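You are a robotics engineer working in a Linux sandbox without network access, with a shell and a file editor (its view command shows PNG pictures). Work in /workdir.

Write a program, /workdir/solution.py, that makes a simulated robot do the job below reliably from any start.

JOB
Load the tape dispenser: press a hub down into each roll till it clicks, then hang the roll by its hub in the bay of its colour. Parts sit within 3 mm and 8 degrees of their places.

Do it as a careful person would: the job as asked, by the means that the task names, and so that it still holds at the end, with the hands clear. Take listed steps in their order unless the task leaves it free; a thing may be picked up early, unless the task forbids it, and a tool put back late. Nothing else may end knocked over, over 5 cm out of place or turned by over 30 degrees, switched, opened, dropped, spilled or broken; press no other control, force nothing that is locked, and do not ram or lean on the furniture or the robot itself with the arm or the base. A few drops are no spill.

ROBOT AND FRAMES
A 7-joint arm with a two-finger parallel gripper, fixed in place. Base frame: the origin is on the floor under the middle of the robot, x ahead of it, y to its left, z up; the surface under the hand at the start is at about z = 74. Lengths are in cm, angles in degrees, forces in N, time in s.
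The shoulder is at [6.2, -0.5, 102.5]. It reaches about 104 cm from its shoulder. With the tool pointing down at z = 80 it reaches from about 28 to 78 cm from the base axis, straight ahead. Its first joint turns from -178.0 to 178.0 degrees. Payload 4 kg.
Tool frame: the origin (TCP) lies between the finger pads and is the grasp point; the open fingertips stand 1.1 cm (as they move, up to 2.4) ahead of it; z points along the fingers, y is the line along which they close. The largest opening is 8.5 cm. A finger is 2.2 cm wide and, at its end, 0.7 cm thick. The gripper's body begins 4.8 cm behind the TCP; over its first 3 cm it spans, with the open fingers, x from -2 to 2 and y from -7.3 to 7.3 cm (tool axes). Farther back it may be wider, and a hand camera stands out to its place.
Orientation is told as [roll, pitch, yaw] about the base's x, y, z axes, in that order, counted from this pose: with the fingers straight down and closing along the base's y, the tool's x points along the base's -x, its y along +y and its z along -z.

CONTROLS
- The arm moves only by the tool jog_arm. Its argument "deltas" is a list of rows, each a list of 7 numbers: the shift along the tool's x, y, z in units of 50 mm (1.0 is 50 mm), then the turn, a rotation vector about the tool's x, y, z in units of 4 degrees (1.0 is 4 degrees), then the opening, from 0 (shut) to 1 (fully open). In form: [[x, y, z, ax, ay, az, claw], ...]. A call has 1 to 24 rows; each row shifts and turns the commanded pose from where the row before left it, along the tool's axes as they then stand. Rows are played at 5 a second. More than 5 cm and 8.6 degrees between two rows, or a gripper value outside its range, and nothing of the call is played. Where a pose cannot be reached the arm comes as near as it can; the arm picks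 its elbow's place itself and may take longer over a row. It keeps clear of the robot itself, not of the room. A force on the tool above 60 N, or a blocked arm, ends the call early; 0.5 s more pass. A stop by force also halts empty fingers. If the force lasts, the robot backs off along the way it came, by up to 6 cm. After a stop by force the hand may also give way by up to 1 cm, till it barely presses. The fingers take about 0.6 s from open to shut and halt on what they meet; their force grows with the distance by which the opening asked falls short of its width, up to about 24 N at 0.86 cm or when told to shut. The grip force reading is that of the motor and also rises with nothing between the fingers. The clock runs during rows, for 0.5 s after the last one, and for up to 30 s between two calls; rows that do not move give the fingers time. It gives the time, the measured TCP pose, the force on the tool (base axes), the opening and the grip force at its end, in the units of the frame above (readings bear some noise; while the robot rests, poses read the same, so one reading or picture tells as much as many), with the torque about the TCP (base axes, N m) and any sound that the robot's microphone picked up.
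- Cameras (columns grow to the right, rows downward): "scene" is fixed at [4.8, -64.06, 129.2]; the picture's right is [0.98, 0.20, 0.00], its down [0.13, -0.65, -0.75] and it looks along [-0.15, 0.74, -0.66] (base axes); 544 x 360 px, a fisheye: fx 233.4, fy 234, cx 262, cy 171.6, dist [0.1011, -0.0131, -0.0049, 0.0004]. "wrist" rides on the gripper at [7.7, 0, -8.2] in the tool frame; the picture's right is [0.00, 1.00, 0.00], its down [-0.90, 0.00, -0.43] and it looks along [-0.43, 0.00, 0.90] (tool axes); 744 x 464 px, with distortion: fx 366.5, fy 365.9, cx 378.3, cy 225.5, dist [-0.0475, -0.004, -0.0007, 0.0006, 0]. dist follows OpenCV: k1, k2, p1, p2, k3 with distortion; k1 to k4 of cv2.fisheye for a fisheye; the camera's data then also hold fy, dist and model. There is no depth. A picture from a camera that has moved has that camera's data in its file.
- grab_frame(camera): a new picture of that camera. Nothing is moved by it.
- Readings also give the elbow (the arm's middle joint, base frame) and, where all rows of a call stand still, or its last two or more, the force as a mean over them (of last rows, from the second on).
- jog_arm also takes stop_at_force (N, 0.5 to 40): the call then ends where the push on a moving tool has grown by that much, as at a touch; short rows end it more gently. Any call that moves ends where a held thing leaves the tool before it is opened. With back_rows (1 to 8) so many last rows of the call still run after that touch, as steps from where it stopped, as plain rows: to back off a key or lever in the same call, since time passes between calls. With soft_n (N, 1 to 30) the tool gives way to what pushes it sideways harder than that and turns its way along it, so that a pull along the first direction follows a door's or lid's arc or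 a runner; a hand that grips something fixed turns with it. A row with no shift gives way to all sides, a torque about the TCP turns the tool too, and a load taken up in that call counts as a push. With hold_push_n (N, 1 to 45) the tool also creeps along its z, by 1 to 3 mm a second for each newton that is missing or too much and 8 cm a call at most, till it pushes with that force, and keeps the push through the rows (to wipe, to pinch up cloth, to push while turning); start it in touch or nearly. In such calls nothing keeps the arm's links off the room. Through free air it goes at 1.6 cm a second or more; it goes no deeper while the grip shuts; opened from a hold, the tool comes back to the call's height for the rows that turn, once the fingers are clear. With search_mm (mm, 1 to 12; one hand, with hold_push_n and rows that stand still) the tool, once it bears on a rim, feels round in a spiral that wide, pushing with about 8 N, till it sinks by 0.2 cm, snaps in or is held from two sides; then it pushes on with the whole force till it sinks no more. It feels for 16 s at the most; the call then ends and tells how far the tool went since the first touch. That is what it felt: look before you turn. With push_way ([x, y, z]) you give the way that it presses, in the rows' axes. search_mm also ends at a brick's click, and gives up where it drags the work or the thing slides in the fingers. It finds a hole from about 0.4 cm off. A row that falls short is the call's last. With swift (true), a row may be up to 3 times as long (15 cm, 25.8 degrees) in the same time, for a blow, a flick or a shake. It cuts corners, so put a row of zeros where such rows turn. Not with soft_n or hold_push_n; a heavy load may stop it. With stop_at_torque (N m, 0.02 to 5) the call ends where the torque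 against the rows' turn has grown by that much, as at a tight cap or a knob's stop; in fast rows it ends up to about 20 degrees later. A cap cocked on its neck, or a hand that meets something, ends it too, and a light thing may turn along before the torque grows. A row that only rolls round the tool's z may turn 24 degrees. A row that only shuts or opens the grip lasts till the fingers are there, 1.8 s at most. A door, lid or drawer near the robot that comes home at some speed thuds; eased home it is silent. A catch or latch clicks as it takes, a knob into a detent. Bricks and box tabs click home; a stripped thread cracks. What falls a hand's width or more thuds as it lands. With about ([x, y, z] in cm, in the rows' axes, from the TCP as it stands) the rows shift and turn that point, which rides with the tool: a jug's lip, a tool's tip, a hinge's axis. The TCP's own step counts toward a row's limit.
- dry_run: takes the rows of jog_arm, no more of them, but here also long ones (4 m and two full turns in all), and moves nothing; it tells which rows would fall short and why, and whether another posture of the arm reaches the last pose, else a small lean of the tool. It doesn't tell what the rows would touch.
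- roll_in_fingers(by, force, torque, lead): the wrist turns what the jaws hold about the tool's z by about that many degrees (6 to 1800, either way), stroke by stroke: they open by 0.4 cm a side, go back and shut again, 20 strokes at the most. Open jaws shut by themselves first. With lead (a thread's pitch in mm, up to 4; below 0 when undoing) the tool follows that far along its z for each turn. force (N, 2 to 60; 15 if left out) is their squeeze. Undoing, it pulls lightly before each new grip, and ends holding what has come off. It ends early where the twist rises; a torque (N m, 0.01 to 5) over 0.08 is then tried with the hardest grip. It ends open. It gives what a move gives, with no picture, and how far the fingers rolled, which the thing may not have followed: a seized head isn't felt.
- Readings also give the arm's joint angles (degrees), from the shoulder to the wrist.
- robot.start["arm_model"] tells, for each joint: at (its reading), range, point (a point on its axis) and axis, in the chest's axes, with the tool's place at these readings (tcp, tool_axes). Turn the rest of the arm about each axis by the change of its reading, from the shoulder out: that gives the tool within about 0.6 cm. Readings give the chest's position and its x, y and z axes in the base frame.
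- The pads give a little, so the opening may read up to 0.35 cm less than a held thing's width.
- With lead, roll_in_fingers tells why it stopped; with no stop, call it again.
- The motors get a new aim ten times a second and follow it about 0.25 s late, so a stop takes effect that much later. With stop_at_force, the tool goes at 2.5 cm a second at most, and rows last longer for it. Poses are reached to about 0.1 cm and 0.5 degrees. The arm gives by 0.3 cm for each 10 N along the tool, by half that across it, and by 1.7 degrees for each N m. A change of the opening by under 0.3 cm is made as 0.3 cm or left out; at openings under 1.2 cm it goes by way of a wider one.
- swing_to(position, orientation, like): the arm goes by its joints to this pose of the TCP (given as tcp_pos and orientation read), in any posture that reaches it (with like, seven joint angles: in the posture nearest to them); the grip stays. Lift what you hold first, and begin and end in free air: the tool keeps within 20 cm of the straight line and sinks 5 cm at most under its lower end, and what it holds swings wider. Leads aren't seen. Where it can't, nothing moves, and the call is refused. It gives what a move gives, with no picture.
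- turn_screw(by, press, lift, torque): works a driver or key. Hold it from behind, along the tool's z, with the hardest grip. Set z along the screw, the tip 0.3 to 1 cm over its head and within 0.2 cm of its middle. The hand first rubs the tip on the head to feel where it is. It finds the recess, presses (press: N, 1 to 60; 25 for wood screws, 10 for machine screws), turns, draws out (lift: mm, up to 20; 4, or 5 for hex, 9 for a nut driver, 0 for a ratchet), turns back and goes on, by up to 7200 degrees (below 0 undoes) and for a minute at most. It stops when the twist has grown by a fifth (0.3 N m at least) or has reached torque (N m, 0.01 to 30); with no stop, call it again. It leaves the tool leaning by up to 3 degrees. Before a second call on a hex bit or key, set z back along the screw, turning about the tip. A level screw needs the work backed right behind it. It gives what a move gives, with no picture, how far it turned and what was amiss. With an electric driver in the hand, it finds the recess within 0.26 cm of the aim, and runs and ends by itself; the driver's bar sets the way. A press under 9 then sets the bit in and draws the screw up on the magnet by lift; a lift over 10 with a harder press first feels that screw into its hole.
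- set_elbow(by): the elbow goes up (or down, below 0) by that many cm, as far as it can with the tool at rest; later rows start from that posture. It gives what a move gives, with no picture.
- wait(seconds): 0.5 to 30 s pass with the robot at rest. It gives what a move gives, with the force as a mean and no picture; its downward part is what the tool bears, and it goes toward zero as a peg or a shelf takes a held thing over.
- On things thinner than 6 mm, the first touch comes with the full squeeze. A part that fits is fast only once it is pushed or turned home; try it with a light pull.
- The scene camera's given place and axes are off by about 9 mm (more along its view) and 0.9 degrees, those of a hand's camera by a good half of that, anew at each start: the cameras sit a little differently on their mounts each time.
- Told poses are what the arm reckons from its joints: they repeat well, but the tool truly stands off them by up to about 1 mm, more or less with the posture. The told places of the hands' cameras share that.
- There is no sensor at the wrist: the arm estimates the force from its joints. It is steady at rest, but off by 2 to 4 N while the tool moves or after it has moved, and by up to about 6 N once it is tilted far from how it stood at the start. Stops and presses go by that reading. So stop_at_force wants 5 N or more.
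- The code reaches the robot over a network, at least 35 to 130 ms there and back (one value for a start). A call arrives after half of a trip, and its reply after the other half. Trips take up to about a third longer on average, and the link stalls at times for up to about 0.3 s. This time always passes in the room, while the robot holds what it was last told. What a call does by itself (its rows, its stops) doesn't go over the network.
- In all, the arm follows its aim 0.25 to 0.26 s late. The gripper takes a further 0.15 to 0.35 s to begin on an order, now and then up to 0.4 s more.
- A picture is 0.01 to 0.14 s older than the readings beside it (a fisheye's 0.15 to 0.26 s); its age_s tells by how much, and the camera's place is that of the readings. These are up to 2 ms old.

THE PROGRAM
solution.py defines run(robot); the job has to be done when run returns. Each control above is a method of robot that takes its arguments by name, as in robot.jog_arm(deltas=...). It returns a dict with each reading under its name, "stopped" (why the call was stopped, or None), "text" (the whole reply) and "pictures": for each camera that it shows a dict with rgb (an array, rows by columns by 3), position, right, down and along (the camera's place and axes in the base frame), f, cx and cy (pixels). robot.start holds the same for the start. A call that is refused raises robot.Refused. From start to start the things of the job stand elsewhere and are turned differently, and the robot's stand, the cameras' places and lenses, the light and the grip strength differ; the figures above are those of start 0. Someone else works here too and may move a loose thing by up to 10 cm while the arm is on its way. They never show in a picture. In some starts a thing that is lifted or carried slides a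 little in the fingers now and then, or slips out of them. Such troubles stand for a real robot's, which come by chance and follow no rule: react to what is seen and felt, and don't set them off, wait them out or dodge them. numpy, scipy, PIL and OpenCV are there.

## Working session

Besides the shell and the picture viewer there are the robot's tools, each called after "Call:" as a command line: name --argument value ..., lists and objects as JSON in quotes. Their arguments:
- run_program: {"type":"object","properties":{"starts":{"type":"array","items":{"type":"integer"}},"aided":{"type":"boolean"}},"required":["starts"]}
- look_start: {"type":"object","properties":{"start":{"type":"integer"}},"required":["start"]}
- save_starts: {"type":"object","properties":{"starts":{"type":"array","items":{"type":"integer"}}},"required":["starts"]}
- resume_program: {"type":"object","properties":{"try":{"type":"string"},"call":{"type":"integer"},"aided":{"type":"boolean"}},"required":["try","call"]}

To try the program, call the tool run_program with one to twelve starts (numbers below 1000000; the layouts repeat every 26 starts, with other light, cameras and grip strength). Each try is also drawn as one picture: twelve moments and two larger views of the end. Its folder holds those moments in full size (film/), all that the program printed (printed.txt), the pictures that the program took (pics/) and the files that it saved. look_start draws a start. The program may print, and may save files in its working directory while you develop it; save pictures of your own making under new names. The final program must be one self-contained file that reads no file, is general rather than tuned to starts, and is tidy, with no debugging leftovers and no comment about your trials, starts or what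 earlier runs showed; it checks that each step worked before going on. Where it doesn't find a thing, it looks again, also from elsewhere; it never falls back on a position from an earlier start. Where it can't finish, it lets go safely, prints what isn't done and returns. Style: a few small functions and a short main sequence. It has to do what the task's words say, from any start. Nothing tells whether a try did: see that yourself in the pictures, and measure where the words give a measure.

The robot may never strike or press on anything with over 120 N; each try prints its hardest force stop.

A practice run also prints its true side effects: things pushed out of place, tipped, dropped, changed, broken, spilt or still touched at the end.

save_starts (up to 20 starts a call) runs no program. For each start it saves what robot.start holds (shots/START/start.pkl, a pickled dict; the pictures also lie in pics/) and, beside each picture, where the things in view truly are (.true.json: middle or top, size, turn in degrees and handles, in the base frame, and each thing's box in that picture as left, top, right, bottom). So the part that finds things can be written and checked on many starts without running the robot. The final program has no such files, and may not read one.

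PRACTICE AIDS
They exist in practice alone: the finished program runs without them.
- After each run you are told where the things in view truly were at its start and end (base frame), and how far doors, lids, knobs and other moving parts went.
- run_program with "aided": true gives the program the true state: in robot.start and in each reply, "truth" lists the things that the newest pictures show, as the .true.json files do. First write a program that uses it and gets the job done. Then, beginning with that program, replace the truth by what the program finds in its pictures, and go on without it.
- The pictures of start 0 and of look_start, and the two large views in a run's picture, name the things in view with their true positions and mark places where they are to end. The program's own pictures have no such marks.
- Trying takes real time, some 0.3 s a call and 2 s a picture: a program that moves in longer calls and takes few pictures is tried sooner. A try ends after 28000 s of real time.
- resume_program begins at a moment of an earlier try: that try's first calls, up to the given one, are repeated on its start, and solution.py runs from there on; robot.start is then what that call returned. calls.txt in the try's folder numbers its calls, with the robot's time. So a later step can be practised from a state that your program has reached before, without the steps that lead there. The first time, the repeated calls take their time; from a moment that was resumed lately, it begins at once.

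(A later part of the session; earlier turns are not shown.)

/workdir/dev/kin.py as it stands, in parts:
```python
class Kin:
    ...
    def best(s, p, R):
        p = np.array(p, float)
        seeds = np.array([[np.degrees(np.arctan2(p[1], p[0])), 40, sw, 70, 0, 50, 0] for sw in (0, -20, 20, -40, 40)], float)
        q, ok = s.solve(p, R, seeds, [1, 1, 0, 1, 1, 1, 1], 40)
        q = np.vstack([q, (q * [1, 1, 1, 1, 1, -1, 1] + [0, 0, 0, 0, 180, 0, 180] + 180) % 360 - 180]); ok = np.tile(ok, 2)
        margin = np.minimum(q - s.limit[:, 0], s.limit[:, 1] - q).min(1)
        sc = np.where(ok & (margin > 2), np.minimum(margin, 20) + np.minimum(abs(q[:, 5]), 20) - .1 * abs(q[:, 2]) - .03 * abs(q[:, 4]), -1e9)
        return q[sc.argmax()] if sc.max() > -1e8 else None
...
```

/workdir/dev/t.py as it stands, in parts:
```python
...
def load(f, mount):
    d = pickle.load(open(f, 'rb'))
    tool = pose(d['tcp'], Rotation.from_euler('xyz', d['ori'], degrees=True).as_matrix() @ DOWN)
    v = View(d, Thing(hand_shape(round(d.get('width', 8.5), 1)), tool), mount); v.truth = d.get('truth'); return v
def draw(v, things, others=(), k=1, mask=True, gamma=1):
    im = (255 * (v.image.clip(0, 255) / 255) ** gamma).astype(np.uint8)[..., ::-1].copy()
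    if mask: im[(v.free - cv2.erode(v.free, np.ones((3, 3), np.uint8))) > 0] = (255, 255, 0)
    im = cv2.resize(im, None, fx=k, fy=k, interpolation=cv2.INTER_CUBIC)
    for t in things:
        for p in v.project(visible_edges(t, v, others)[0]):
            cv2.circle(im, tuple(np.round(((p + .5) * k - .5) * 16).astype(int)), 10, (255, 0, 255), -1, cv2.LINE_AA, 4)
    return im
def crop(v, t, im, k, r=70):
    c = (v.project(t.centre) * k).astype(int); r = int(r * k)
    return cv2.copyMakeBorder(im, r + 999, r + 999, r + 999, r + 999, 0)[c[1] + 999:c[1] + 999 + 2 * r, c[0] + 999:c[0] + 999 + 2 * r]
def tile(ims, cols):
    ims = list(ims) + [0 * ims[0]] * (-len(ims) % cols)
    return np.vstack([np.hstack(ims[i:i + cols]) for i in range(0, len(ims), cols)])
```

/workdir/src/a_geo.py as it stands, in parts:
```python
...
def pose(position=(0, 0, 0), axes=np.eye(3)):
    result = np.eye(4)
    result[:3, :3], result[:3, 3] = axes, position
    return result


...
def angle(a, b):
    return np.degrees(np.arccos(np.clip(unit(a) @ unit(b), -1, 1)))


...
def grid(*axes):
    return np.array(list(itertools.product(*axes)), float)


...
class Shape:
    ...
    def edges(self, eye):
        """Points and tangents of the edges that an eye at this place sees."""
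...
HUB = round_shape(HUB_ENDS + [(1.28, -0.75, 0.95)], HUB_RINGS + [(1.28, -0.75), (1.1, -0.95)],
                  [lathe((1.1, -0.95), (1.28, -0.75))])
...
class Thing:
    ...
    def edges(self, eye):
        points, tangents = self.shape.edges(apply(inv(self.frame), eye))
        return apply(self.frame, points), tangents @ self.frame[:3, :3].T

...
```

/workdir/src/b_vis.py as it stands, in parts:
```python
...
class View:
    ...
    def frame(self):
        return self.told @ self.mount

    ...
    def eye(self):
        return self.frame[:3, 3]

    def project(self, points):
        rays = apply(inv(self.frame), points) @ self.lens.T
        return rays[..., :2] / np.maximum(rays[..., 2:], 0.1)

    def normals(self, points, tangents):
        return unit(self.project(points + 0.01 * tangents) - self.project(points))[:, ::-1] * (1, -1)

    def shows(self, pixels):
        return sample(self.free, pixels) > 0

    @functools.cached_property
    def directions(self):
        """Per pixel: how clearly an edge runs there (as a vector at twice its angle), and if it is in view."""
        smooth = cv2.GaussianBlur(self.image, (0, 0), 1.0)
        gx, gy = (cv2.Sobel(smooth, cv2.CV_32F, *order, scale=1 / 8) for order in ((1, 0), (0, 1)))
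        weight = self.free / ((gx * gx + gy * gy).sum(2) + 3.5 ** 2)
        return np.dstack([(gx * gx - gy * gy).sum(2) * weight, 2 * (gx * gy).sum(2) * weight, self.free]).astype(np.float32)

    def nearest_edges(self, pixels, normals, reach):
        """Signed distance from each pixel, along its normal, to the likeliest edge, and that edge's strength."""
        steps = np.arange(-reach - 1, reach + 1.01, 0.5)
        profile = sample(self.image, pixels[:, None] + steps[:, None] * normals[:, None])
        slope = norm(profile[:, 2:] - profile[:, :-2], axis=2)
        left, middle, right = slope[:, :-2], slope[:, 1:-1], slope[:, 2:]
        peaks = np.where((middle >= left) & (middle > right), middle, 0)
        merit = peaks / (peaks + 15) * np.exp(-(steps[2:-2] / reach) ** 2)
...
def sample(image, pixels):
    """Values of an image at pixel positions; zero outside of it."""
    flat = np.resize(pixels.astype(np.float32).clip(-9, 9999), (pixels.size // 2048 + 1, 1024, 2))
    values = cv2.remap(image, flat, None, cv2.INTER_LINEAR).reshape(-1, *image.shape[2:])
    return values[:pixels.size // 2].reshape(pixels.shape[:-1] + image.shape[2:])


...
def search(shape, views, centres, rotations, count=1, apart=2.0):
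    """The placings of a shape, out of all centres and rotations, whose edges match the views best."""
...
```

```bash
cd /workdir && cat src/b_vis.py src/c_arm.py
```

```text
# ---------------------------------------------------------------- seeing

FLAT = np.array([1, 1, 0.002, 0.002, 0.002, 10])
FREE = np.array([1, 1, 1, 20, 20, 20])


class View:
    """An undistorted picture of the wrist camera. mount is the camera's error, shared by all views."""

    def __init__(self, picture, hand, mount):
        self.lens = np.array([[picture["f"], 0, picture["cx"]], [0, picture["fy"], picture["cy"]], [0, 0, 1]])
        axes = Rotation.from_matrix(np.array([picture[k] for k in ("right", "down", "along")]).T).as_matrix()
        self.told, self.mount, self.hand = pose(picture["position"], axes), mount, hand
        size = picture["rgb"].shape[1::-1]
        maps = cv2.initUndistortRectifyMap(self.lens, np.array(picture["dist"]), None, self.lens, size, cv2.CV_32FC1)
        self.image = cv2.GaussianBlur(cv2.remap(picture["rgb"].astype(np.float32), *maps, cv2.INTER_CUBIC), (0, 0), 0.7)
        self.free = np.zeros(size[::-1], np.uint8)
        self.free[4:-4, 4:-4] = 1
        for piece in hand.shape.pieces[:6]:
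            corners = self.project(apply(hand.frame, piece[piece[:, 2] > -9])).round().astype(np.int32)
            cv2.fillConvexPoly(self.free, cv2.convexHull(corners), 0)
        self.free = cv2.erode(self.free, np.ones((9, 9), np.uint8))

    @property
    def frame(self):
        return self.told @ self.mount

    @property
    def eye(self):
        return self.frame[:3, 3]

    def project(self, points):
        rays = apply(inv(self.frame), points) @ self.lens.T
        return rays[..., :2] / np.maximum(rays[..., 2:], 0.1)

    def normals(self, points, tangents):
        return unit(self.project(points + 0.01 * tangents) - self.project(points))[:, ::-1] * (1, -1)

    def shows(self, pixels):
        return sample(self.free, pixels) > 0

    def directions(self):
        """Per pixel: how clearly an edge runs there (as a vector at twice its angle), and if it is in view."""
        smooth = cv2.GaussianBlur(self.image, (0, 0), 1.0)
        gx, gy = (cv2.Sobel(smooth, cv2.CV_32F, *order, scale=1 / 8) for order in ((1, 0), (0, 1)))
        weight = self.free / ((gx * gx + gy * gy).sum(2) + 3.5 ** 2)
        return np.dstack([(gx * gx - gy * gy).sum(2) * weight, 2 * (gx * gy).sum(2) * weight, self.free]).astype(np.float32)

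    def nearest_edges(self, pixels, normals, reach):
        """Signed distance from each pixel, along its normal, to the likeliest edge, and that edge's strength."""
        steps = np.arange(-reach - 1, reach + 1.01, 0.5)
        profile = sample(self.image, pixels[:, None] + steps[:, None] * normals[:, None])
        slope = norm(profile[:, 2:] - profile[:, :-2], axis=2)
        left, middle, right = slope[:, :-2], slope[:, 1:-1], slope[:, 2:]
        peaks = np.where((middle >= left) & (middle > right), middle, 0)
        merit = peaks / (peaks + 15) * np.exp(-(steps[2:-2] / reach) ** 2)
        best = np.arange(len(pixels)), merit.argmax(1)
        between = 0.25 * (left[best] - right[best]) / np.minimum(left[best] - 2 * middle[best] + right[best], -1e-6)
        return steps[2:-2][best[1]] + between.clip(-0.25, 0.25), peaks[best]


def sample(image, pixels):
    """Values of an image at pixel positions; zero outside of it."""
    flat = np.resize(pixels.astype(np.float32).clip(-9, 9999), (pixels.size // 2048 + 1, 1024, 2))
    values = cv2.remap(image, flat, None, cv2.INTER_LINEAR).reshape(-1, *image.shape[2:])
    return values[:pixels.size // 2].reshape(pixels.shape[:-1] + image.shape[2:])


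def visible_edges(thing, view, others):
    points, tangents = thing.edges(view.eye)
    seen = view.shows(view.project(points))
    for other in others:
        if other is not thing and norm(other.centre - thing.centre) < other.shape.radius + thing.shape.radius + 10:
            seen &= ~other.hides(view.eye, points, -0.05)
    return points[seen], tangents[seen]


def edge_equations(thing, view, others, reach):
    """Weighted linear equations for small motions of the thing and of the camera that meet the edges."""
    points, tangents = visible_edges(thing, view, others)
    pixels, normals = view.project(points), view.normals(points, tangents)
    gaps, strength = view.nearest_edges(pixels, normals, reach)
    slope = np.stack([((view.project(points + 0.01 * axis) - pixels) * normals).sum(1) / 0.01 for axis in (X, Y, Z)], 1)
    axes = view.frame[:3, :3]
    own = np.hstack([slope, np.radians(np.cross(points - thing.centre, slope))])
    camera = -np.hstack([slope @ axes, np.radians(np.cross(points - view.eye, slope)) @ axes])
    weights = strength / (strength + 6) / (1 + (3 * gaps / reach) ** 2)
    return own, camera, gaps, weights, (strength > 4) & (abs(gaps) < 1)


def fit(things, views, others=(), freedom=FREE, reaches=(8, 5, 3, 3, 2, 2), calibrate=False):
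    """Moves the things (and the camera's mount) onto the edges in the views.

    Returns for each thing the share of its visible edges that the pictures confirm.
    """
    size = 6 * len(things) + 6
    scale = np.hstack([np.tile(freedom, len(things)), np.full(6, 1.0 if calibrate else 1e-6)])
    for reach in reaches:
        matrix, vector, shares = np.diag(scale ** -2.0), np.zeros(size), []
        for i, thing in enumerate(things):
            parts = [edge_equations(thing, view, others, reach) for view in views]
            own, camera, gaps, weights, confirmed = (np.concatenate(part) for part in zip(*parts))
            rows = np.zeros((len(gaps), size))
            rows[:, 6 * i:6 * i + 6], rows[:, -6:] = own, camera
            matrix += rows.T * weights @ rows
            vector += rows.T @ (weights * gaps)
            shares.append(confirmed.sum() / (len(confirmed) + 10))
        steps = np.linalg.solve(matrix, vector).reshape(-1, 6)
        for thing, step in zip(things, steps):
            thing.frame = pose(thing.centre + step[:3], turn(step[3:]) @ thing.frame[:3, :3])
        views[0].mount[:] = views[0].mount @ pose(steps[-1, :3], turn(steps[-1, 3:]))
    return shares


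def search(shape, views, centres, rotations, count=1, apart=2.0):
    """The placings of a shape, out of all centres and rotations, whose edges match the views best."""
    scores = np.zeros((len(centres), len(rotations)))
    tiles = np.unique(np.floor((centres - centres.min(0)) / 14), axis=0, return_inverse=True)[1].ravel()
    for tile, (j, axes) in itertools.product(range(tiles.max() + 1), enumerate(rotations)):
        places = centres[tiles == tile]
        thing, total, weight = Thing(shape, pose(places.mean(0), axes)), 0, 0
        for view in views:
            if angle(thing.centre - view.eye, view.frame[:3, 2]) < 50:
                points, tangents = thing.edges(view.eye)
                some = np.linspace(0, len(points) - 1, min(len(points), 90)).astype(int)
                u, v = view.normals(points[some], tangents[some]).T
                found = sample(view.directions, view.project(points[some] - thing.centre + places[:, None]))
                total += (found[..., 0] @ (u * u - v * v) + found[..., 1] @ (2 * u * v)) / len(some)
                weight += found[..., 2].mean(1)
        scores[tiles == tile, j] = total / (weight + 0.5)
    result = []
    while len(result) < count and scores.max() > 0:
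        i, j = np.unravel_index(scores.argmax(), scores.shape)
        result.append(Thing(shape, pose(centres[i], rotations[j])))
        result[-1].score = scores[i, j]
        scores[norm(centres - centres[i], axis=1) < apart] = 0
    return result


# ---------------------------------------------------------------- the arm

class Arm:
    """The robot's controls and its kinematics."""

    def __init__(self, robot):
        self.robot, self.reply, self.asked = robot, robot.start, robot.start["gripper_width"]
        model = robot.start["arm_model"]
        chest = pose(robot.start["chest position"], np.array(robot.start["chest axes"]).T)
        self.zero, self.limits = np.array(model["at"]), np.array(model["range"])
        self.pivots = apply(chest, np.array(model["point"]))
        self.hinges = unit(np.array(model["axis"]) @ chest[:3, :3].T)
        self.home = chest @ pose(model["tcp"], np.array(model["tool_axes"]).T)
        self.mount = np.eye(4)

    @property
    def tool(self):
        return pose(self.reply["tcp_pos"], Rotation.from_euler("xyz", self.reply["orientation"], True).as_matrix() @ DOWN)

    @property
    def joints(self):
        return np.array(self.reply["joint angles"])

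    @property
    def opening(self):
        return min(round(self.reply["gripper_width"], 1), 8.5)

    def forward(self, joints):
        """For each posture: the tool's pose, and a point on and the axis of each joint."""
        frames, pivots, hinges = np.tile(np.eye(4), (len(joints), 1, 1)), [], []
        for change, pivot, hinge in zip((joints - self.zero).T, self.pivots, self.hinges):
            pivots.append(frames[:, :3, :3] @ pivot + frames[:, :3, 3])
            hinges.append(frames[:, :3, :3] @ hinge)
            frames[:, :3, :3] = frames[:, :3, :3] @ turn(np.outer(change, hinge))
            frames[:, :3, 3] = pivots[-1] - frames[:, :3, :3] @ pivot
        return frames @ self.home, np.stack(pivots, 1), np.stack(hinges, 1)

    def solve(self, tools, joints):
        """Postures that reach the tool poses from the given ones, with the elbow's swivel kept, and their ease."""
        joints = joints.copy()
        for _ in range(22):
            frames, pivots, hinges = self.forward(joints)
            twist = Rotation.from_matrix(tools[:, :3, :3] @ frames[:, :3, :3].swapaxes(1, 2)).as_rotvec()
            error = np.hstack([(tools - frames)[:, :3, 3] / 30, twist])
            slopes = np.dstack([np.cross(hinges, frames[:, None, :3, 3] - pivots) / 30, hinges])
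            slopes[:, 2] = 0
            step = (slopes @ np.linalg.solve(slopes.swapaxes(1, 2) @ slopes + 2e-3 * np.eye(6), error[..., None]))[..., 0]
            joints += np.degrees(step / np.maximum(1, 2 * abs(step).max(1, keepdims=True)))
            joints[:, 3] = joints[:, 3].clip(min=5)
        return joints, norm(error, axis=1) < 0.004

    def ease(self, joints):
        """How well a posture keeps off the joint limits and the straight elbow and wrist; below 0 is unfit."""
        room = np.minimum(joints - self.limits[:, 0], self.limits[:, 1] - joints).min(-1)
        room = np.minimum(room, np.minimum(joints[..., 3] - 8, 1.5 * abs(joints[..., 5]) - 10))
        return np.where(room < 4, -np.inf, room.clip(max=20) / 20 + 0.5 - abs(joints[..., 2]) / 200 - abs(joints[..., 4]) / 700)

    def postures(self, tools, hovers):
        """The easiest posture at each hover pose from which the matching tool pose is reached, with its ease."""
        swivels = (0, -22, 22, -45, 45)
        seeds = np.array([[np.degrees(np.arctan2(t[1, 3], t[0, 3])), 40, s, 70, 0, 50, 0] for s in swivels for t in tools])
        low, low_reached = self.solve(np.tile(tools, (len(swivels), 1, 1)), seeds)
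        high, high_reached = self.solve(np.tile(hovers, (len(swivels), 1, 1)), low)
        both = np.stack([low, high])
        both = np.concatenate([both, both * (1, 1, 1, 1, 1, -1, 1) + (0, 0, 0, 0, 180, 0, 180)], 1)
        both -= np.round(both[0] / 360) * 360
        reached = np.tile(low_reached & high_reached & (abs(high - low).max(1) < 40), 2)
        ease = np.where(reached, self.ease(both).min(0), -np.inf).reshape(-1, len(tools))
        best = ease.argmax(0), np.arange(len(tools))
        return both[1].reshape(-1, len(tools), 7)[best], ease[best]

    def play(self, rows, **options):
        self.reply = self.robot.jog_arm(deltas=[[*map(float, row), min(self.asked / 8.5, 1.0)] for row in rows], **options)

    def slide(self, goal, step=2.0, force=None):
        """Moves the tool straight to a pose. Returns False if something stopped it on the way."""
        change = inv(self.tool) @ goal
        twist = Rotation.from_matrix(change[:3, :3]).as_rotvec(degrees=True)
        count = int(max(norm(change[:3, 3]) / step, norm(twist) / 4)) + 1
        rows = [np.r_[change[:3, 3] @ turn(twist * i / count) / 5, twist / 4] / count for i in range(count)]
        for first in range(0, count, 24):
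            self.play(rows[first:first + 24], **({"stop_at_force": force} if force else {}))
            if self.reply["stopped"]:
                return False
        return True

    def swing(self, joints):
        goal = self.forward(joints[None])[0][0]
        angles = Rotation.from_matrix(goal[:3, :3] @ DOWN).as_euler("xyz", True)
        try:
            self.reply = self.robot.swing_to(position=goal[:3, 3].tolist(), orientation=angles.tolist(), like=joints.tolist())
        except self.robot.Refused as refusal:
            raise Setback(f"a move was refused: {refusal}")
        if self.reply["stopped"]:
            raise Setback(f"a move was stopped: {self.reply['stopped']}")

    def fingers(self, opening):
        self.asked = opening
        self.play([np.zeros(6)] * 2)

    def look(self):
        picture = self.robot.grab_frame(camera="wrist")["pictures"]["wrist"]
        return View(picture, Thing(hand_shape(self.opening), self.tool), self.mount)


# ---------------------------------------------------------------- keeping clear

class Relief:
    """Height maps of the things on the table, grown by ever wider margins."""

    CELL, CORNER, SIZE = 0.2, np.array([10, -80]), (550, 850)
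    MARGINS = (0.12, 0.25, 0.5, 1.0, 2.0, 4.0, 6.0)

    def __init__(self, things, table):
        heights = np.full(self.SIZE, table, np.float32)
        for thing in things:
            for piece, planes in zip(thing.shape.pieces, thing.shape.planes):
                cells = self.cells(apply(thing.frame, piece))
                window = tuple(slice(low, high + 1) for low, high in zip(cells.min(0), cells.max(0)))
                places = np.moveaxis(np.mgrid[window], 0, -1) * self.CELL + self.CORNER
                planes = planes @ inv(thing.frame)
                rise = np.where(abs(planes[:, 2]) < 1e-4, 1e-4, planes[:, 2])
                levels = -(places @ planes[:, :2].T + planes[:, 3]) / rise
                top = levels[..., rise > 0].min(-1)
                heights[window] = np.maximum(heights[window], np.where(top > levels[..., rise < 0].max(-1), top, 0))
        disks = [cv2.getStructuringElement(cv2.MORPH_ELLIPSE, (2 * round(m / self.CELL) + 1,) * 2) for m in self.MARGINS]
        self.maps = np.dstack([cv2.dilate(heights, disk) + m for disk, m in zip(disks, self.MARGINS)])

    def cells(self, points):
        return np.rint((points[..., :2] - self.CORNER) / self.CELL).astype(int).clip(0, np.subtract(self.SIZE, 1))

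    def room(self, points):
        """How many of the margins each point keeps."""
        cells = self.cells(points)
        return (points[..., 2:] > self.maps[cells[..., 0], cells[..., 1]]).sum(-1)

    def hand_room(self, tools, points):
        """The margins kept by the hand at each tool pose. Its body is allowed one less than its fingers."""
        return (self.room(apply(tools, points)) - (points[:, 2] < -4)).min(-1)

    def arm_clear(self, arm, joints):
        pivots = arm.forward(joints)[1]
        forearm = np.linspace(pivots[:, 3], pivots[:, 5], 8, axis=1)
        return (self.room(forearm) == len(self.MARGINS)).all(1)


def route(arm, relief, goal, points):
    """Postures to pass on a way to the goal posture that keeps the points of the hand clear."""
    start, random = arm.joints, np.random.default_rng()
    wanted = min(4, relief.hand_room(arm.forward(np.array([start, goal]))[0], points).min())

    def clear(way):
        joints = np.vstack([spread(a, b, 4) for a, b in zip(way, way[1:])])
        tools = arm.forward(joints)[0]
        return (relief.hand_room(tools, points) >= wanted).all() and relief.arm_clear(arm, joints).all() \
            and norm(tools[:, :2, 3], axis=1).min() > 35

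    for attempt in range(1500):
        shares = np.sort(random.uniform(0, 1, min(attempt, 1 + attempt % 2)))
        wander = random.normal((0, -1, 0, 0.5, 0, 0, 0), (0.5, 0.6, 0.5, 1, 1, 1, 1), (len(shares), 7))
        stops = start + np.outer(shares, goal - start) + wander * (2 + attempt / 50)
        way = [start, *stops.clip(arm.limits[:, 0] + 5, arm.limits[:, 1] - 5), goal]
        if clear(way):
            return [q for a, b in zip(way, way[1:]) for q in np.linspace(a, b, int(abs(b - a).max() / 90) + 2)[1:]]
    raise Setback("no clear way was found")
```

```bash
cd /workdir && cat dev/e4.py dev/t.py mont.py pk.py lst.py
```

```text
import pickle, time
LENS = pose((7.7, 0, -8.2), np.array([(0, 1, 0), (-0.902, 0, -0.431), (-0.431, 0, 0.902)]).T)
def aim(target, distance, heading, lean):
    axes = turn((heading - 180) * Z) @ turn(lean * Y) @ DOWN
    return pose(np.array(target) - axes @ apply(LENS, distance * Z), axes)
def truth_things(robot):
    T = robot.start['truth']; return T
def run(robot):
    arm = Arm(robot); n = [0]; T = {}
    def shot(name):
        r = robot.grab_frame(camera='wrist'); d = dict(r['pictures']['wrist']); d.update(truth=r['truth'], tcp=arm.reply['tcp_pos'], ori=arm.reply['orientation'], width=arm.opening)
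        pickle.dump(d, open(f'{name}.pkl', 'wb'))
        for k in {t['name'] for t in r['truth']}: T[k] = [t for t in r['truth'] if t['name'] == k] + [t for t in T.get(k, []) if k == 'tape hub' and all(norm(np.subtract(t['centre'], u['centre'])) > 1 for u in r['truth'] if u['name'] == k)]
    def go(tools, relief):
        tools = np.array(tools); q, e = arm.postures(tools, tools); pts = skin(hand_shape(8.5))
        e = np.where(relief.hand_room(tools, pts) >= 5, e, -np.inf) - np.arange(len(e)) * .2
        if e.max() < -99: print('no view'); return False
        t = time.time(); way = route(arm, relief, q[e.argmax()], pts)
        for s in way: arm.swing(s)
        return True
    relief = Relief([], 82)
    for i, (x, y, lean) in enumerate([(52, -22, 22), (52, 5, 22), (52, 32, 22), (72, 30, 36), (72, 5, 36), (72, -20, 36)]):
        go([aim((x, y, 75), 40, 0, lean)], relief); shot(f's{i}')
    things = []
    for name, shape, dy in (('tape dispenser', DISPENSER, 0), ('roll block', ROLL_BLOCK, 0), ('hub block', HUB_BLOCK, 0)):
        t = T[name][0]; things.append(Thing(shape, pose([*t['centre'][:2], 74.6], turn(t['yaw'] * Z))))
    t = T['dispenser leaflet'][0]; things.append(Thing(LEAFLET, pose([*t['centre'][:2], 74.6], turn((t['yaw'] + 90) * Z)) @ pose((-9.65, 0, 0))))
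    relief = Relief(things, 79)
    for i, h in enumerate(T['tape hub']):
        for j, side in enumerate((-3, 3)):
            if go([shifted(aim(h['centre'], 21, 0, l), side * Y) for l in (20, 30, 40)], relief): shot(f'h{i}{j}')
    if go([aim(T['tape dispenser'][0]['centre'], 24, 0, l) for l in (25, 35)], relief): shot('d0')
    c = T['roll block'][0]['centre']
    for i, (hd, d) in enumerate(((25, 32), (25, 21), (105, 24), (-55, 24))):
        if go([aim(c, d, hd + k, l) for l, k in ((20, 0), (10, 0), (30, 0), (20, -np.sign(hd - 25) * 25), (30, -np.sign(hd - 25) * 25))], relief): shot(f'r{i}')
import pickle, glob, time, sys
exec(''.join(open(f).read() for f in sorted(glob.glob('/workdir/src/*.py'))))
np.set_printoptions(suppress=True, linewidth=200, precision=3)
def load(f, mount):
    d = pickle.load(open(f, 'rb'))
    tool = pose(d['tcp'], Rotation.from_euler('xyz', d['ori'], degrees=True).as_matrix() @ DOWN)
    v = View(d, Thing(hand_shape(round(d.get('width', 8.5), 1)), tool), mount); v.truth = d.get('truth'); return v
def draw(v, things, others=(), k=1, mask=True, gamma=1):
    im = (255 * (v.image.clip(0, 255) / 255) ** gamma).astype(np.uint8)[..., ::-1].copy()
    if mask: im[(v.free - cv2.erode(v.free, np.ones((3, 3), np.uint8))) > 0] = (255, 255, 0)
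    im = cv2.resize(im, None, fx=k, fy=k, interpolation=cv2.INTER_CUBIC)
    for t in things:
        for p in v.project(visible_edges(t, v, others)[0]):
            cv2.circle(im, tuple(np.round(((p + .5) * k - .5) * 16).astype(int)), 10, (255, 0, 255), -1, cv2.LINE_AA, 4)
    return im
def crop(v, t, im, k, r=70):
    c = (v.project(t.centre) * k).astype(int); r = int(r * k)
    return cv2.copyMakeBorder(im, r + 999, r + 999, r + 999, r + 999, 0)[c[1] + 999:c[1] + 999 + 2 * r, c[0] + 999:c[0] + 999 + 2 * r]
def tile(ims, cols):
    ims = list(ims) + [0 * ims[0]] * (-len(ims) % cols)
    return np.vstack([np.hstack(ims[i:i + cols]) for i in range(0, len(ims), cols)])
import sys,cv2,numpy as np
out=sys.argv[1]; cols=int(sys.argv[2]); sc=float(sys.argv[3])
ims=[cv2.imread(f) for f in sys.argv[4:]]
ims=[cv2.resize(i,None,fx=sc,fy=sc,interpolation=cv2.INTER_AREA if sc<1 else cv2.INTER_CUBIC) for i in ims]
h=max(i.shape[0] for i in ims); w=max(i.shape[1] for i in ims)
rows=(len(ims)+cols-1)//cols
M=np.zeros((rows*h,cols*w,3),np.uint8)
for k,i in enumerate(ims):
    M[k//cols*h:k//cols*h+i.shape[0],k%cols*w:k%cols*w+i.shape[1]]=i
    cv2.putText(M,sys.argv[4+k][-28:],(k%cols*w+3,k//cols*h+12),0,0.4,(0,255,255),1)
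cv2.imwrite(out,M)
import sys,pickle,cv2
for f in sys.argv[1:]:
    d=pickle.load(open(f,'rb')); cv2.imwrite(f[:-4]+'_.png',d['rgb'][...,::-1])
import json,sys,pickle,glob
for s in sys.argv[1:]:
    st=pickle.load(open(f'shots/{s}/start.pkl','rb'))
    print('==',s,st['tcp_pos'],st['orientation'],st['chest position'], st['pictures']['scene']['position'])
    seen=[]
    for c in ('wrist','scene'):
        for t in json.load(open(f'shots/{s}/pics/000_{c}.true.json'))['things']:
            k=(t['name'],tuple(t.get('centre',[])))
            if k in seen: continue
            seen.append(k)
            print('  ',c[0],t['name'],t.get('centre'),t.get('size') if 'hub'!=t['name'][-3:] else '',t.get('yaw'),t.get('tilt'),{a:b for a,b in t.items() if a not in('name','centre','size','yaw','tilt','box','foot_top_z')})
```

```bash
cd /workdir && ls runs runs/008_start105 && python pk.py runs/008_start105/s?.pkl runs/008_start105/h??.pkl runs/008_start105/d0.pkl runs/008_start105/r?.pkl && python mont.py pics/m.png 3 0.8 runs/008_start105/s?_.png
```

```text
runs:
002_start1
004_start11
005_start11
006_start11
007_start3
008_start104
008_start105
008_start106
008_start109
008_start111
008_start114
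008_start116
008_start120
008_start121
008_start125
008_start128
008_start129

runs/008_start105:
calls.txt
d0.pkl
film
film.png
h00.pkl
h01.pkl
h10.pkl
h11.pkl
h20.pkl
h21.pkl
h30.pkl
h31.pkl
pics
printed.txt
r0.pkl
r1.pkl
r2.pkl
r3.pkl
s0.pkl
s1.pkl
s2.pkl
s3.pkl
s4.pkl
s5.pkl
solution.py
```

View /workdir/pics/m.png

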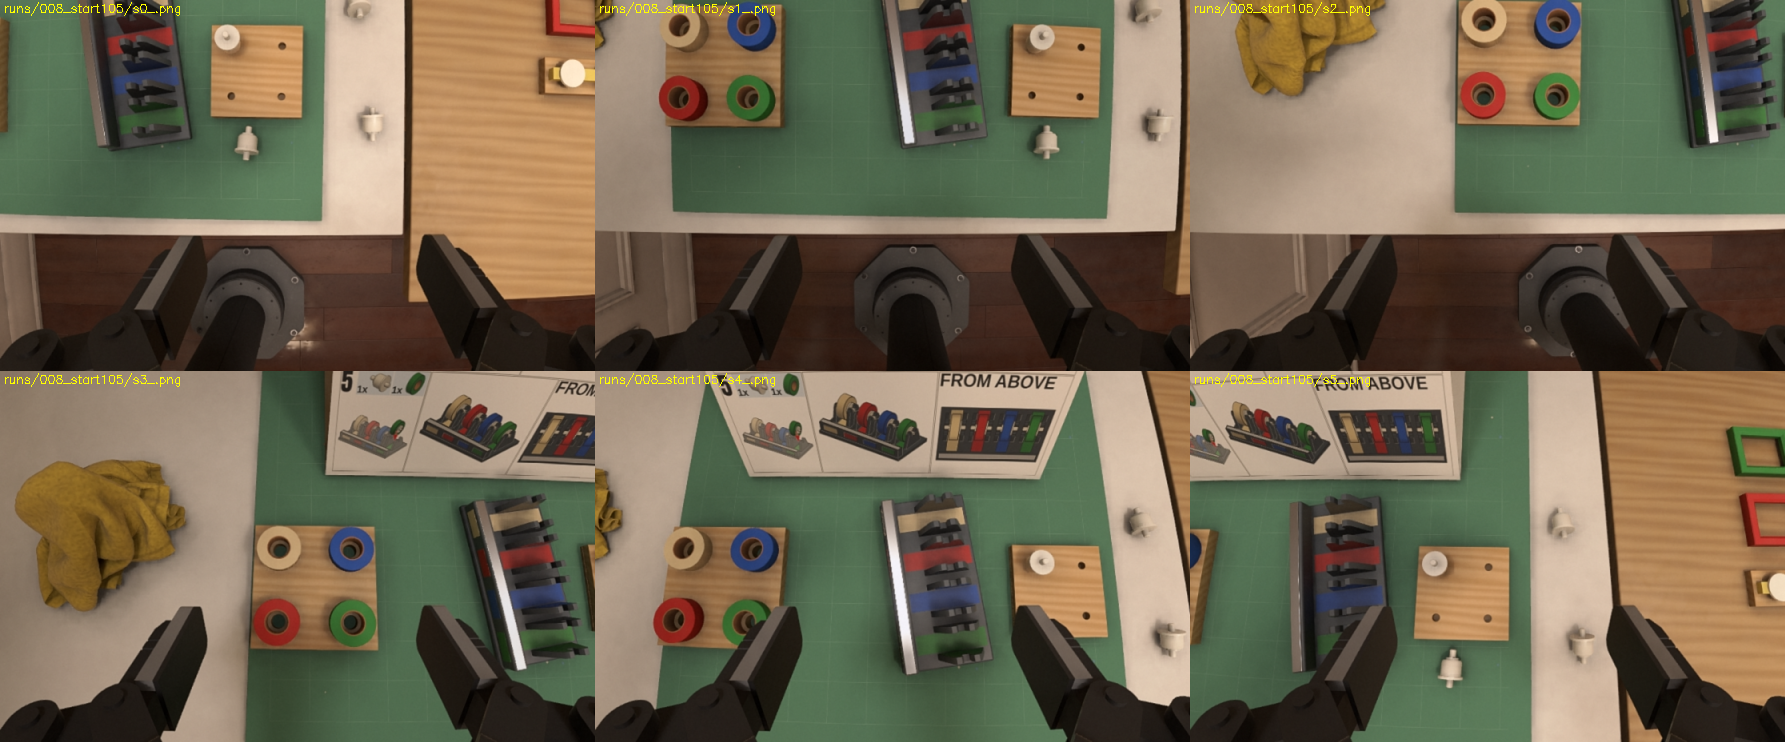

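```bash
cd /workdir && cat > dev/v3.py <<'EOF'
exec(open('dev/t.py').read())
ims=[]
for d in sorted(glob.glob('runs/00[78]_start*')):
    for f in sorted(glob.glob(d+'/h?0.pkl')):
        v=load(f,np.eye(4))
        hs=[t for t in v.truth if t['name']=='tape hub']
        c=min(hs,key=lambda t:norm(v.project(np.array(t['centre']))-(372,232)))
        im=crop(v,Thing(HUB,pose(c['centre'])),draw(v,[],k=1),1,r=80).copy()
        cv2.putText(im,f"{d[-3:]} {f[-6]} z{c['centre'][2]} t{c.get('tilt')}",(2,12),0,.38,(0,255,255),1)
        ims.append(im)
cv2.imwrite('pics/m.png',tile(ims,11))
print(len(ims))
EOF
python dev/v3.py
```

```text
52
```

View /workdir/pics/m.png

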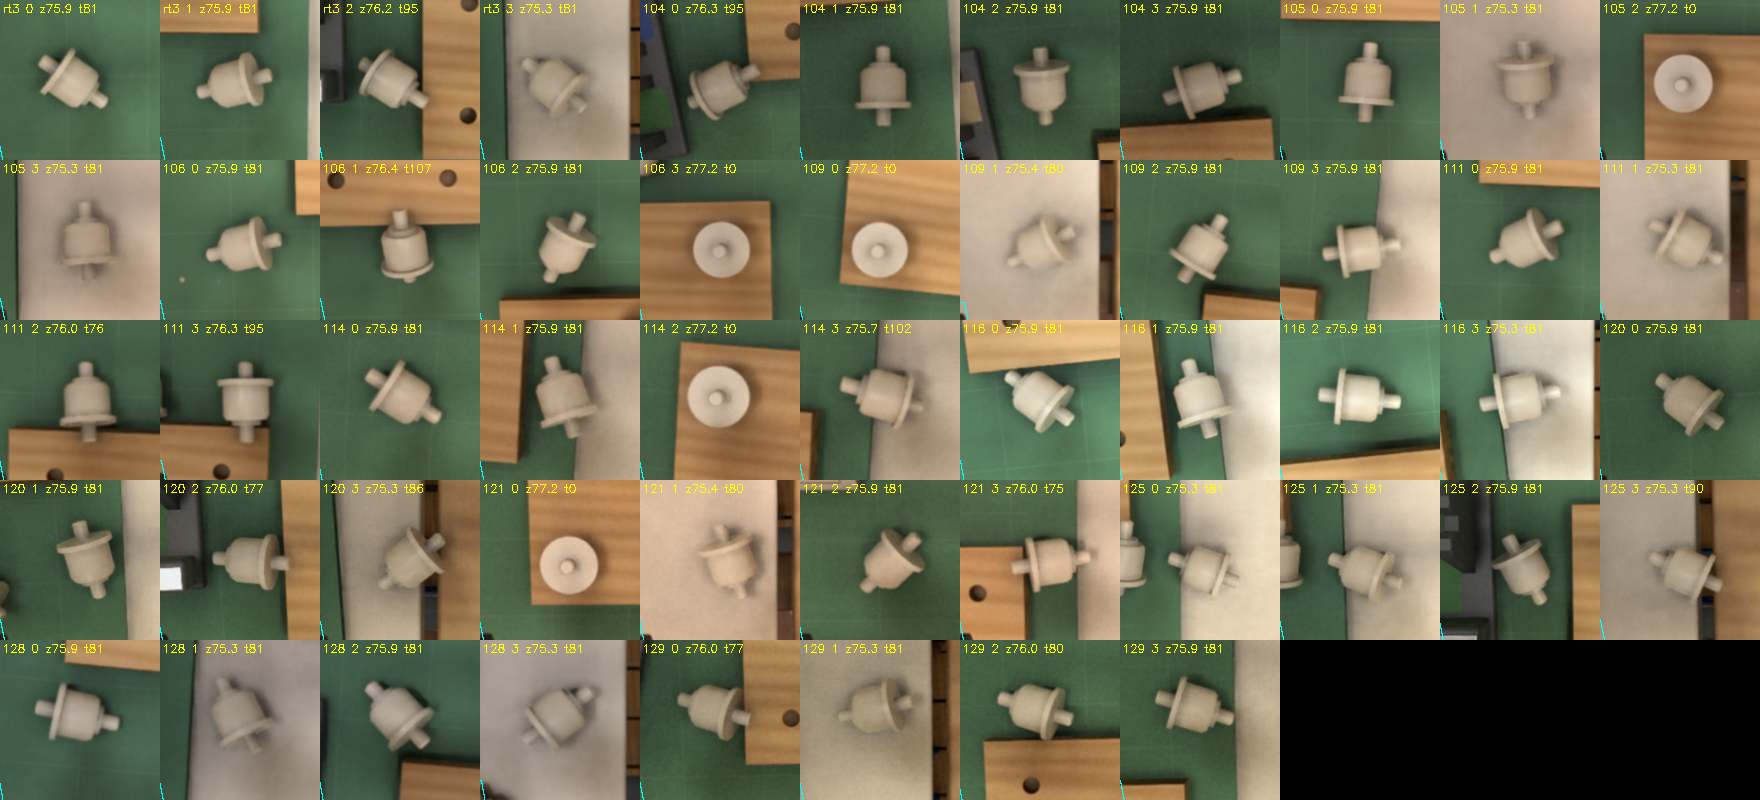

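```bash
cd /workdir && cat > dev/v4.py <<'EOF'
exec(open('dev/t.py').read())
def colours(views, points):
    found = [np.where(v.shows(p)[..., None], sample(v.image, p), np.nan) for v in views for p in [v.project(points)]]
    return np.nan_to_num(np.nanmedian(found, 0))
import warnings; warnings.simplefilter('ignore')
ims=[]
for d in sorted(glob.glob('runs/00[78]_start*')):
    vs=[load(f'{d}/s{i}.pkl',np.eye(4)) for i in range(6)]
    xs,ys=np.arange(105,30,-.35),np.arange(65,-55,-.35)
    c=colours(vs,grid(xs,ys,[75.3])).reshape(len(xs),len(ys),3)
    ims.append(c[...,::-1].clip(0,255).astype(np.uint8))
    T={}
    for v in vs:
        for t in v.truth: T.setdefault(t['name'],t)
    if d[-1]=='3': print(T.keys())
    P=lambda n,o=(0,0,0): colours(vs,np.array([T[n]['centre']],float)+o)[0].round().astype(int).tolist()
    print(d[-3:],'wood',P('roll block'),'mat',P('roll block',(-11,0,-.8)),'table',P('roll block',(-11,16,-1.4)),'hub',P('tape hub'),[P(n,(2.1,0,.95)) for n in sorted(T) if 'roll' in n and 'block' not in n])
cv2.imwrite('pics/m.png',tile(ims,5))
EOF
python dev/v4.py
```

```text
dict_keys(['tape dispenser', 'cream tape roll', 'red tape roll', 'blue tape roll', 'green tape roll', 'tape hub', 'hub block', 'sticky pad', 'green craft board', 'roll block', 'dispenser leaflet', 'yellow t-shirt'])
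rt3 wood [167, 128, 84] mat [69, 93, 67] table [198, 182, 158] hub [220, 201, 172] [[51, 76, 133], [183, 154, 108], [61, 114, 53], [151, 40, 32]]
104 wood [150, 113, 74] mat [57, 77, 55] table [154, 136, 116] hub [164, 147, 124] [[38, 55, 96], [148, 124, 87], [52, 95, 43], [140, 39, 31]]
105 wood [163, 122, 81] mat [59, 81, 60] table [175, 155, 136] hub [209, 185, 161] [[46, 69, 124], [188, 154, 110], [57, 110, 49], [151, 39, 32]]
106 wood [168, 126, 82] mat [72, 96, 69] table [180, 160, 140] hub [196, 175, 150] [[55, 77, 117], [158, 135, 95], [69, 98, 45], [158, 49, 37]]
109 wood [204, 156, 103] mat [82, 110, 81] table [212, 191, 165] hub [209, 189, 165] [[79, 99, 109], [211, 178, 135], [101, 125, 66], [197, 74, 55]]
111 wood [161, 123, 80] mat [68, 93, 68] table [194, 175, 154] hub [183, 166, 142] [[47, 72, 127], [187, 156, 112], [58, 113, 51], [156, 41, 33]]
114 wood [176, 130, 82] mat [84, 111, 80] table [193, 171, 148] hub [132, 115, 93] [[85, 66, 56], [199, 160, 112], [61, 95, 46], [95, 56, 31]]
116 wood [242, 199, 137] mat [111, 161, 122] table [232, 220, 195] hub [252, 248, 220] [[73, 115, 202], [251, 236, 177], [88, 175, 84], [204, 61, 53]]
120 wood [184, 142, 90] mat [92, 125, 90] table [190, 172, 144] hub [224, 208, 176] [[54, 84, 145], [210, 178, 126], [69, 133, 59], [168, 44, 36]]
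121 wood [193, 140, 89] mat [86, 111, 79] table [225, 193, 162] hub [222, 192, 162] [[59, 83, 141], [224, 179, 124], [70, 128, 54], [180, 46, 34]]
125 wood [174, 135, 86] mat [66, 92, 65] table [173, 160, 138] hub [205, 187, 158] [[75, 86, 87], [154, 136, 107], [125, 126, 68], [163, 113, 74]]
128 wood [171, 133, 92] mat [69, 98, 77] table [179, 166, 154] hub [149, 138, 124] [[68, 78, 129], [195, 165, 127], [67, 116, 56], [166, 48, 42]]
129 wood [167, 127, 80] mat [66, 89, 61] table [179, 162, 135] hub [158, 142, 111] [[84, 66, 65], [145, 110, 71], [86, 73, 40], [126, 71, 47]]
```

View /workdir/pics/m.png

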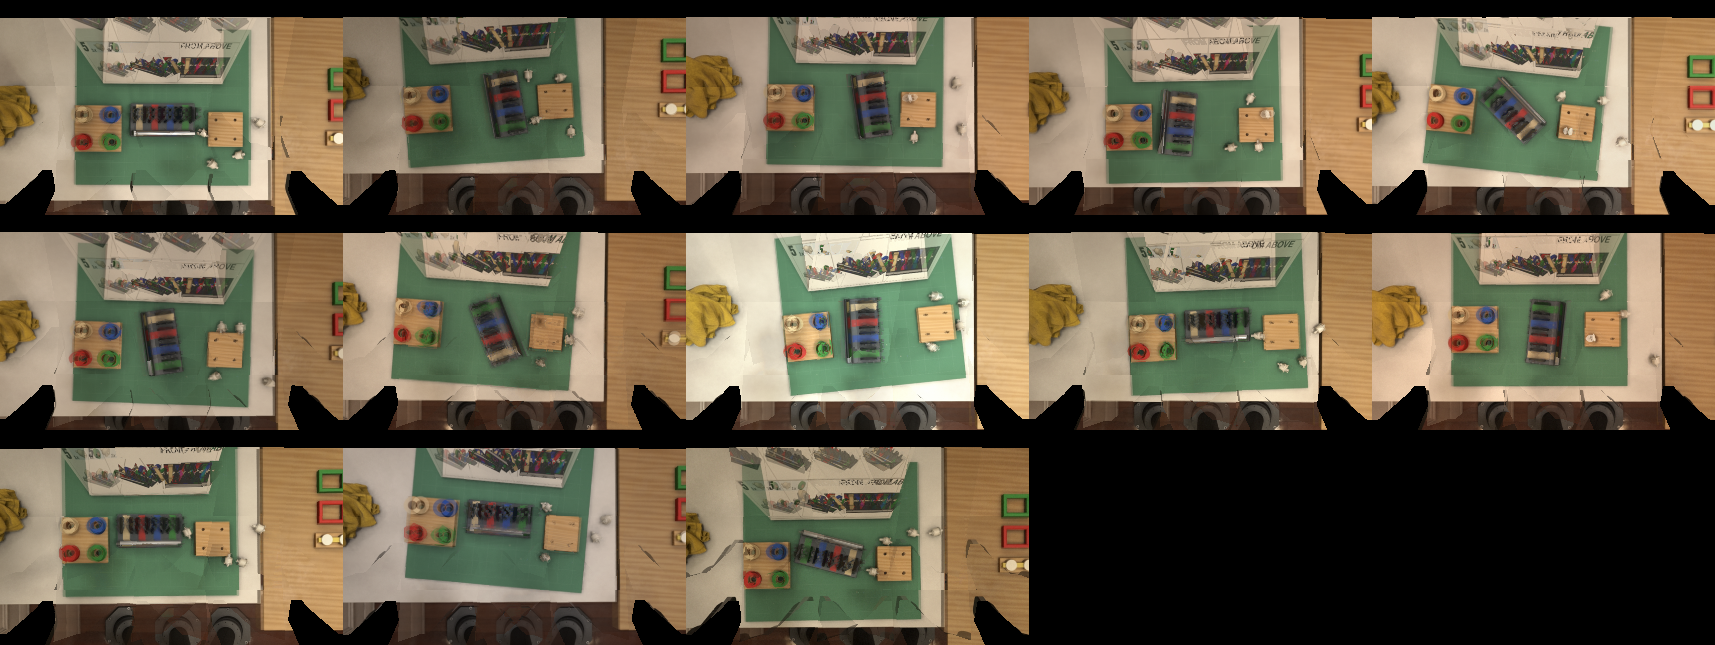

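```bash
cd /workdir && python - <<'EOF'
import re
s=open('src/b_vis.py').read()
s=s.replace('''    @functools.cached_property
    def directions(self):
        """Per pixel: how clearly an edge runs there (as a vector at twice its angle), and if it is in view."""
        smooth = cv2.GaussianBlur(self.image, (0, 0), 1.0)
        gx, gy = (cv2.Sobel(smooth, cv2.CV_32F, *order, scale=1 / 8) for order in ((1, 0), (0, 1)))
        weight = self.free / ((gx * gx + gy * gy).sum(2) + 3.5 ** 2)
        return np.dstack([(gx * gx - gy * gy).sum(2) * weight, 2 * (gx * gy).sum(2) * weight, self.free]).astype(np.float32)
''','''    def directions(self, blur):
        """Per pixel: how clearly an edge runs there (as a vector at twice its angle), and if it is in view."""
        smooth = cv2.GaussianBlur(self.image, (0, 0), blur)
        gx, gy = (cv2.Sobel(smooth, cv2.CV_32F, *order, scale=1 / 8) for order in ((1, 0), (0, 1)))
        weight = self.free / ((gx * gx + gy * gy).sum(2) + 3.0 ** 2 / blur)
        return np.dstack([(gx * gx - gy * gy).sum(2) * weight, 2 * (gx * gy).sum(2) * weight, self.free]).astype(np.float32)
''')
a=s.index('def search(')
s=s[:a]+'''def search(shape, views, centres, rotations, blur=1.0, count=1):
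    """The placings of a shape, out of all centres and rotations, whose edges match the views best."""
    if not len(centres):
        return []
    scores, maps = np.zeros((len(centres), len(rotations))), [view.directions(blur) for view in views]
    tiles = np.unique(np.floor((centres - centres.min(0)) / 14), axis=0, return_inverse=True)[1].ravel()
    for tile, (j, axes) in itertools.product(range(tiles.max() + 1), enumerate(rotations)):
        places = centres[tiles == tile]
        thing, total, weight = Thing(shape, pose(places.mean(0), axes)), 0, 0
        for view, directions in zip(views, maps):
            if angle(thing.centre - view.eye, view.frame[:3, 2]) < 50:
                points, tangents = thing.edges(view.eye)
                some = np.linspace(0, len(points) - 1, min(len(points), 90)).astype(int)
                u, v = view.normals(points[some], tangents[some]).T
                found = sample(directions, view.project(points[some] - thing.centre + places[:, None]))
                total += (found[..., 0] @ (u * u - v * v) + found[..., 1] @ (2 * u * v)) / len(some)
                weight += found[..., 2].mean(1)
        scores[tiles == tile, j] = total / (weight + 0.5)
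    result = []
    while len(result) < count and scores.max() > 0:
        i, j = np.unravel_index(scores.argmax(), scores.shape)
        result.append(Thing(shape, pose(centres[i], rotations[j])))
        result[-1].score = scores[i, j]
        scores[np.ix_(norm(centres - centres[i], axis=1) < 2.4, np.ones(len(rotations), bool))] = 0
    return result


def colours(views, points):
    """The median colour of each point over the views that show it."""
    pixels = [view.project(points) for view in views]
    found = np.sort([np.where(view.shows(at)[:, None], sample(view.image, at), np.inf) for view, at in zip(views, pixels)], 0)
    middle = np.isfinite(found).sum(0, keepdims=True) // 2
    return np.nan_to_num(np.take_along_axis(found, middle, 0)[0], posinf=0)
'''
open('src/b_vis.py','w').write(s)
EOF
cat > dev/p1.py <<'EOF'
exec(open('dev/t.py').read())
TABLE=74.
class Chart:
    CELL=0.4
    def __init__(self, views, z):
        xs, ys = np.arange(34, 108, self.CELL), np.arange(-52, 62, self.CELL)
        self.places = grid(xs, ys, [z]).reshape(len(xs), len(ys), 3)
        self.rgb = colours(views, self.places.reshape(-1, 3)).reshape(self.places.shape) + 1
    def share(self, mask, width):
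        return cv2.blur(mask.astype(np.float32), (round(width / self.CELL),) * 2)
def find_mat(chart):
    r,g,b=chart.rgb.transpose(2,0,1)
    green=(g>1.1*r)&(g>1.1*b)
    n,lab,st,_=cv2.connectedComponentsWithStats((chart.share(green,2)>.7).astype(np.uint8))
    m=lab==1+st[1:,4].argmax()
    c,size,ang=cv2.minAreaRect(chart.places[m][:,:2].astype(np.float32))
    return c,size,ang,np.median(chart.rgb[m],0),m
def truth(vs):
    T={}; H=[]
    for v in vs:
        for t in v.truth:
            T[t['name']]=t
            if t['name']=='tape hub' and all(norm(np.subtract(t['centre'],h['centre']))>1 for h in H): H.append(t)
    return T,H
if __name__=='__main__':
  for d in sorted(glob.glob('runs/00[78]_start*')):
    mount=np.eye(4)
    vs=[load(f'{d}/s{i}.pkl',mount) for i in range(6)]; T,H=truth(vs)
    t0=time.time(); ch=Chart(vs,74.6); c,size,ang,col,m=find_mat(ch)
    print(d[-3:],np.round(c,1),np.round(size,1),round(ang,1),col.round(),T['green craft board']['centre'],T['green craft board']['yaw'],round(time.time()-t0,2))
EOF
python dev/p1.py
```

```text
rt3 [65.4  8.2] [60.4 50. ] 90.0 [ 86. 117.  87.] [68.2, 7.6, 74.3] -90.0 0.05
104 [72.9 13.1] [48.5 60.9] 3.8 [66. 89. 65.] [76.5, 13.6, 74.3] -86.0 0.04
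105 [73.6  5.8] [60.9 52.1] 89.3 [ 81. 108.  80.] [75.1, 6.1, 74.3] -91.0 0.05
106 [66.8  7.8] [50.6 60.5] 1.4 [ 85. 113.  82.] [69.5, 7.9, 74.3] -89.0 0.05
109 [71.8 14.5] [60.5 54. ] 84.6 [ 94. 126.  92.] [72.8, 14.6, 74.3] -96.0 0.05
111 [64.4  8.2] [61.2 50.5] 87.8 [ 76. 104.  77.] [66.9, 8.3, 74.3] -92.0 0.04
114 [73.6 15.5] [61.7 55.5] 86.1 [ 83. 111.  81.] [73.1, 15.7, 74.3] -94.0 0.04
116 [72.3  0.6] [54.6 61.4] 5.9 [110. 158. 119.] [72.6, 0.7, 74.3] -84.0 0.04
120 [70.7 -0.5] [54.8 61.4] 2.4 [ 87. 120.  86.] [71.2, 0.2, 74.3] -87.0 0.05
121 [71.4  6.6] [60.4 51.6] 90.0 [ 90. 116.  82.] [73.1, 7.4, 74.3] -90.0 0.05
125 [72.8 12.9] [51.5 60.9] 1.4 [ 83. 115.  84.] [75.3, 13.1, 74.3] -90.0 0.05
128 [76.4 10.5] [61.7 51. ] 85.1 [ 77. 108.  85.] [78.4, 9.8, 74.3] -95.0 0.04
129 [66.1 14.3] [54.8 61. ] 0.9 [ 76. 103.  72.] [65.3, 14.0, 74.3] -89.0 0.05
```

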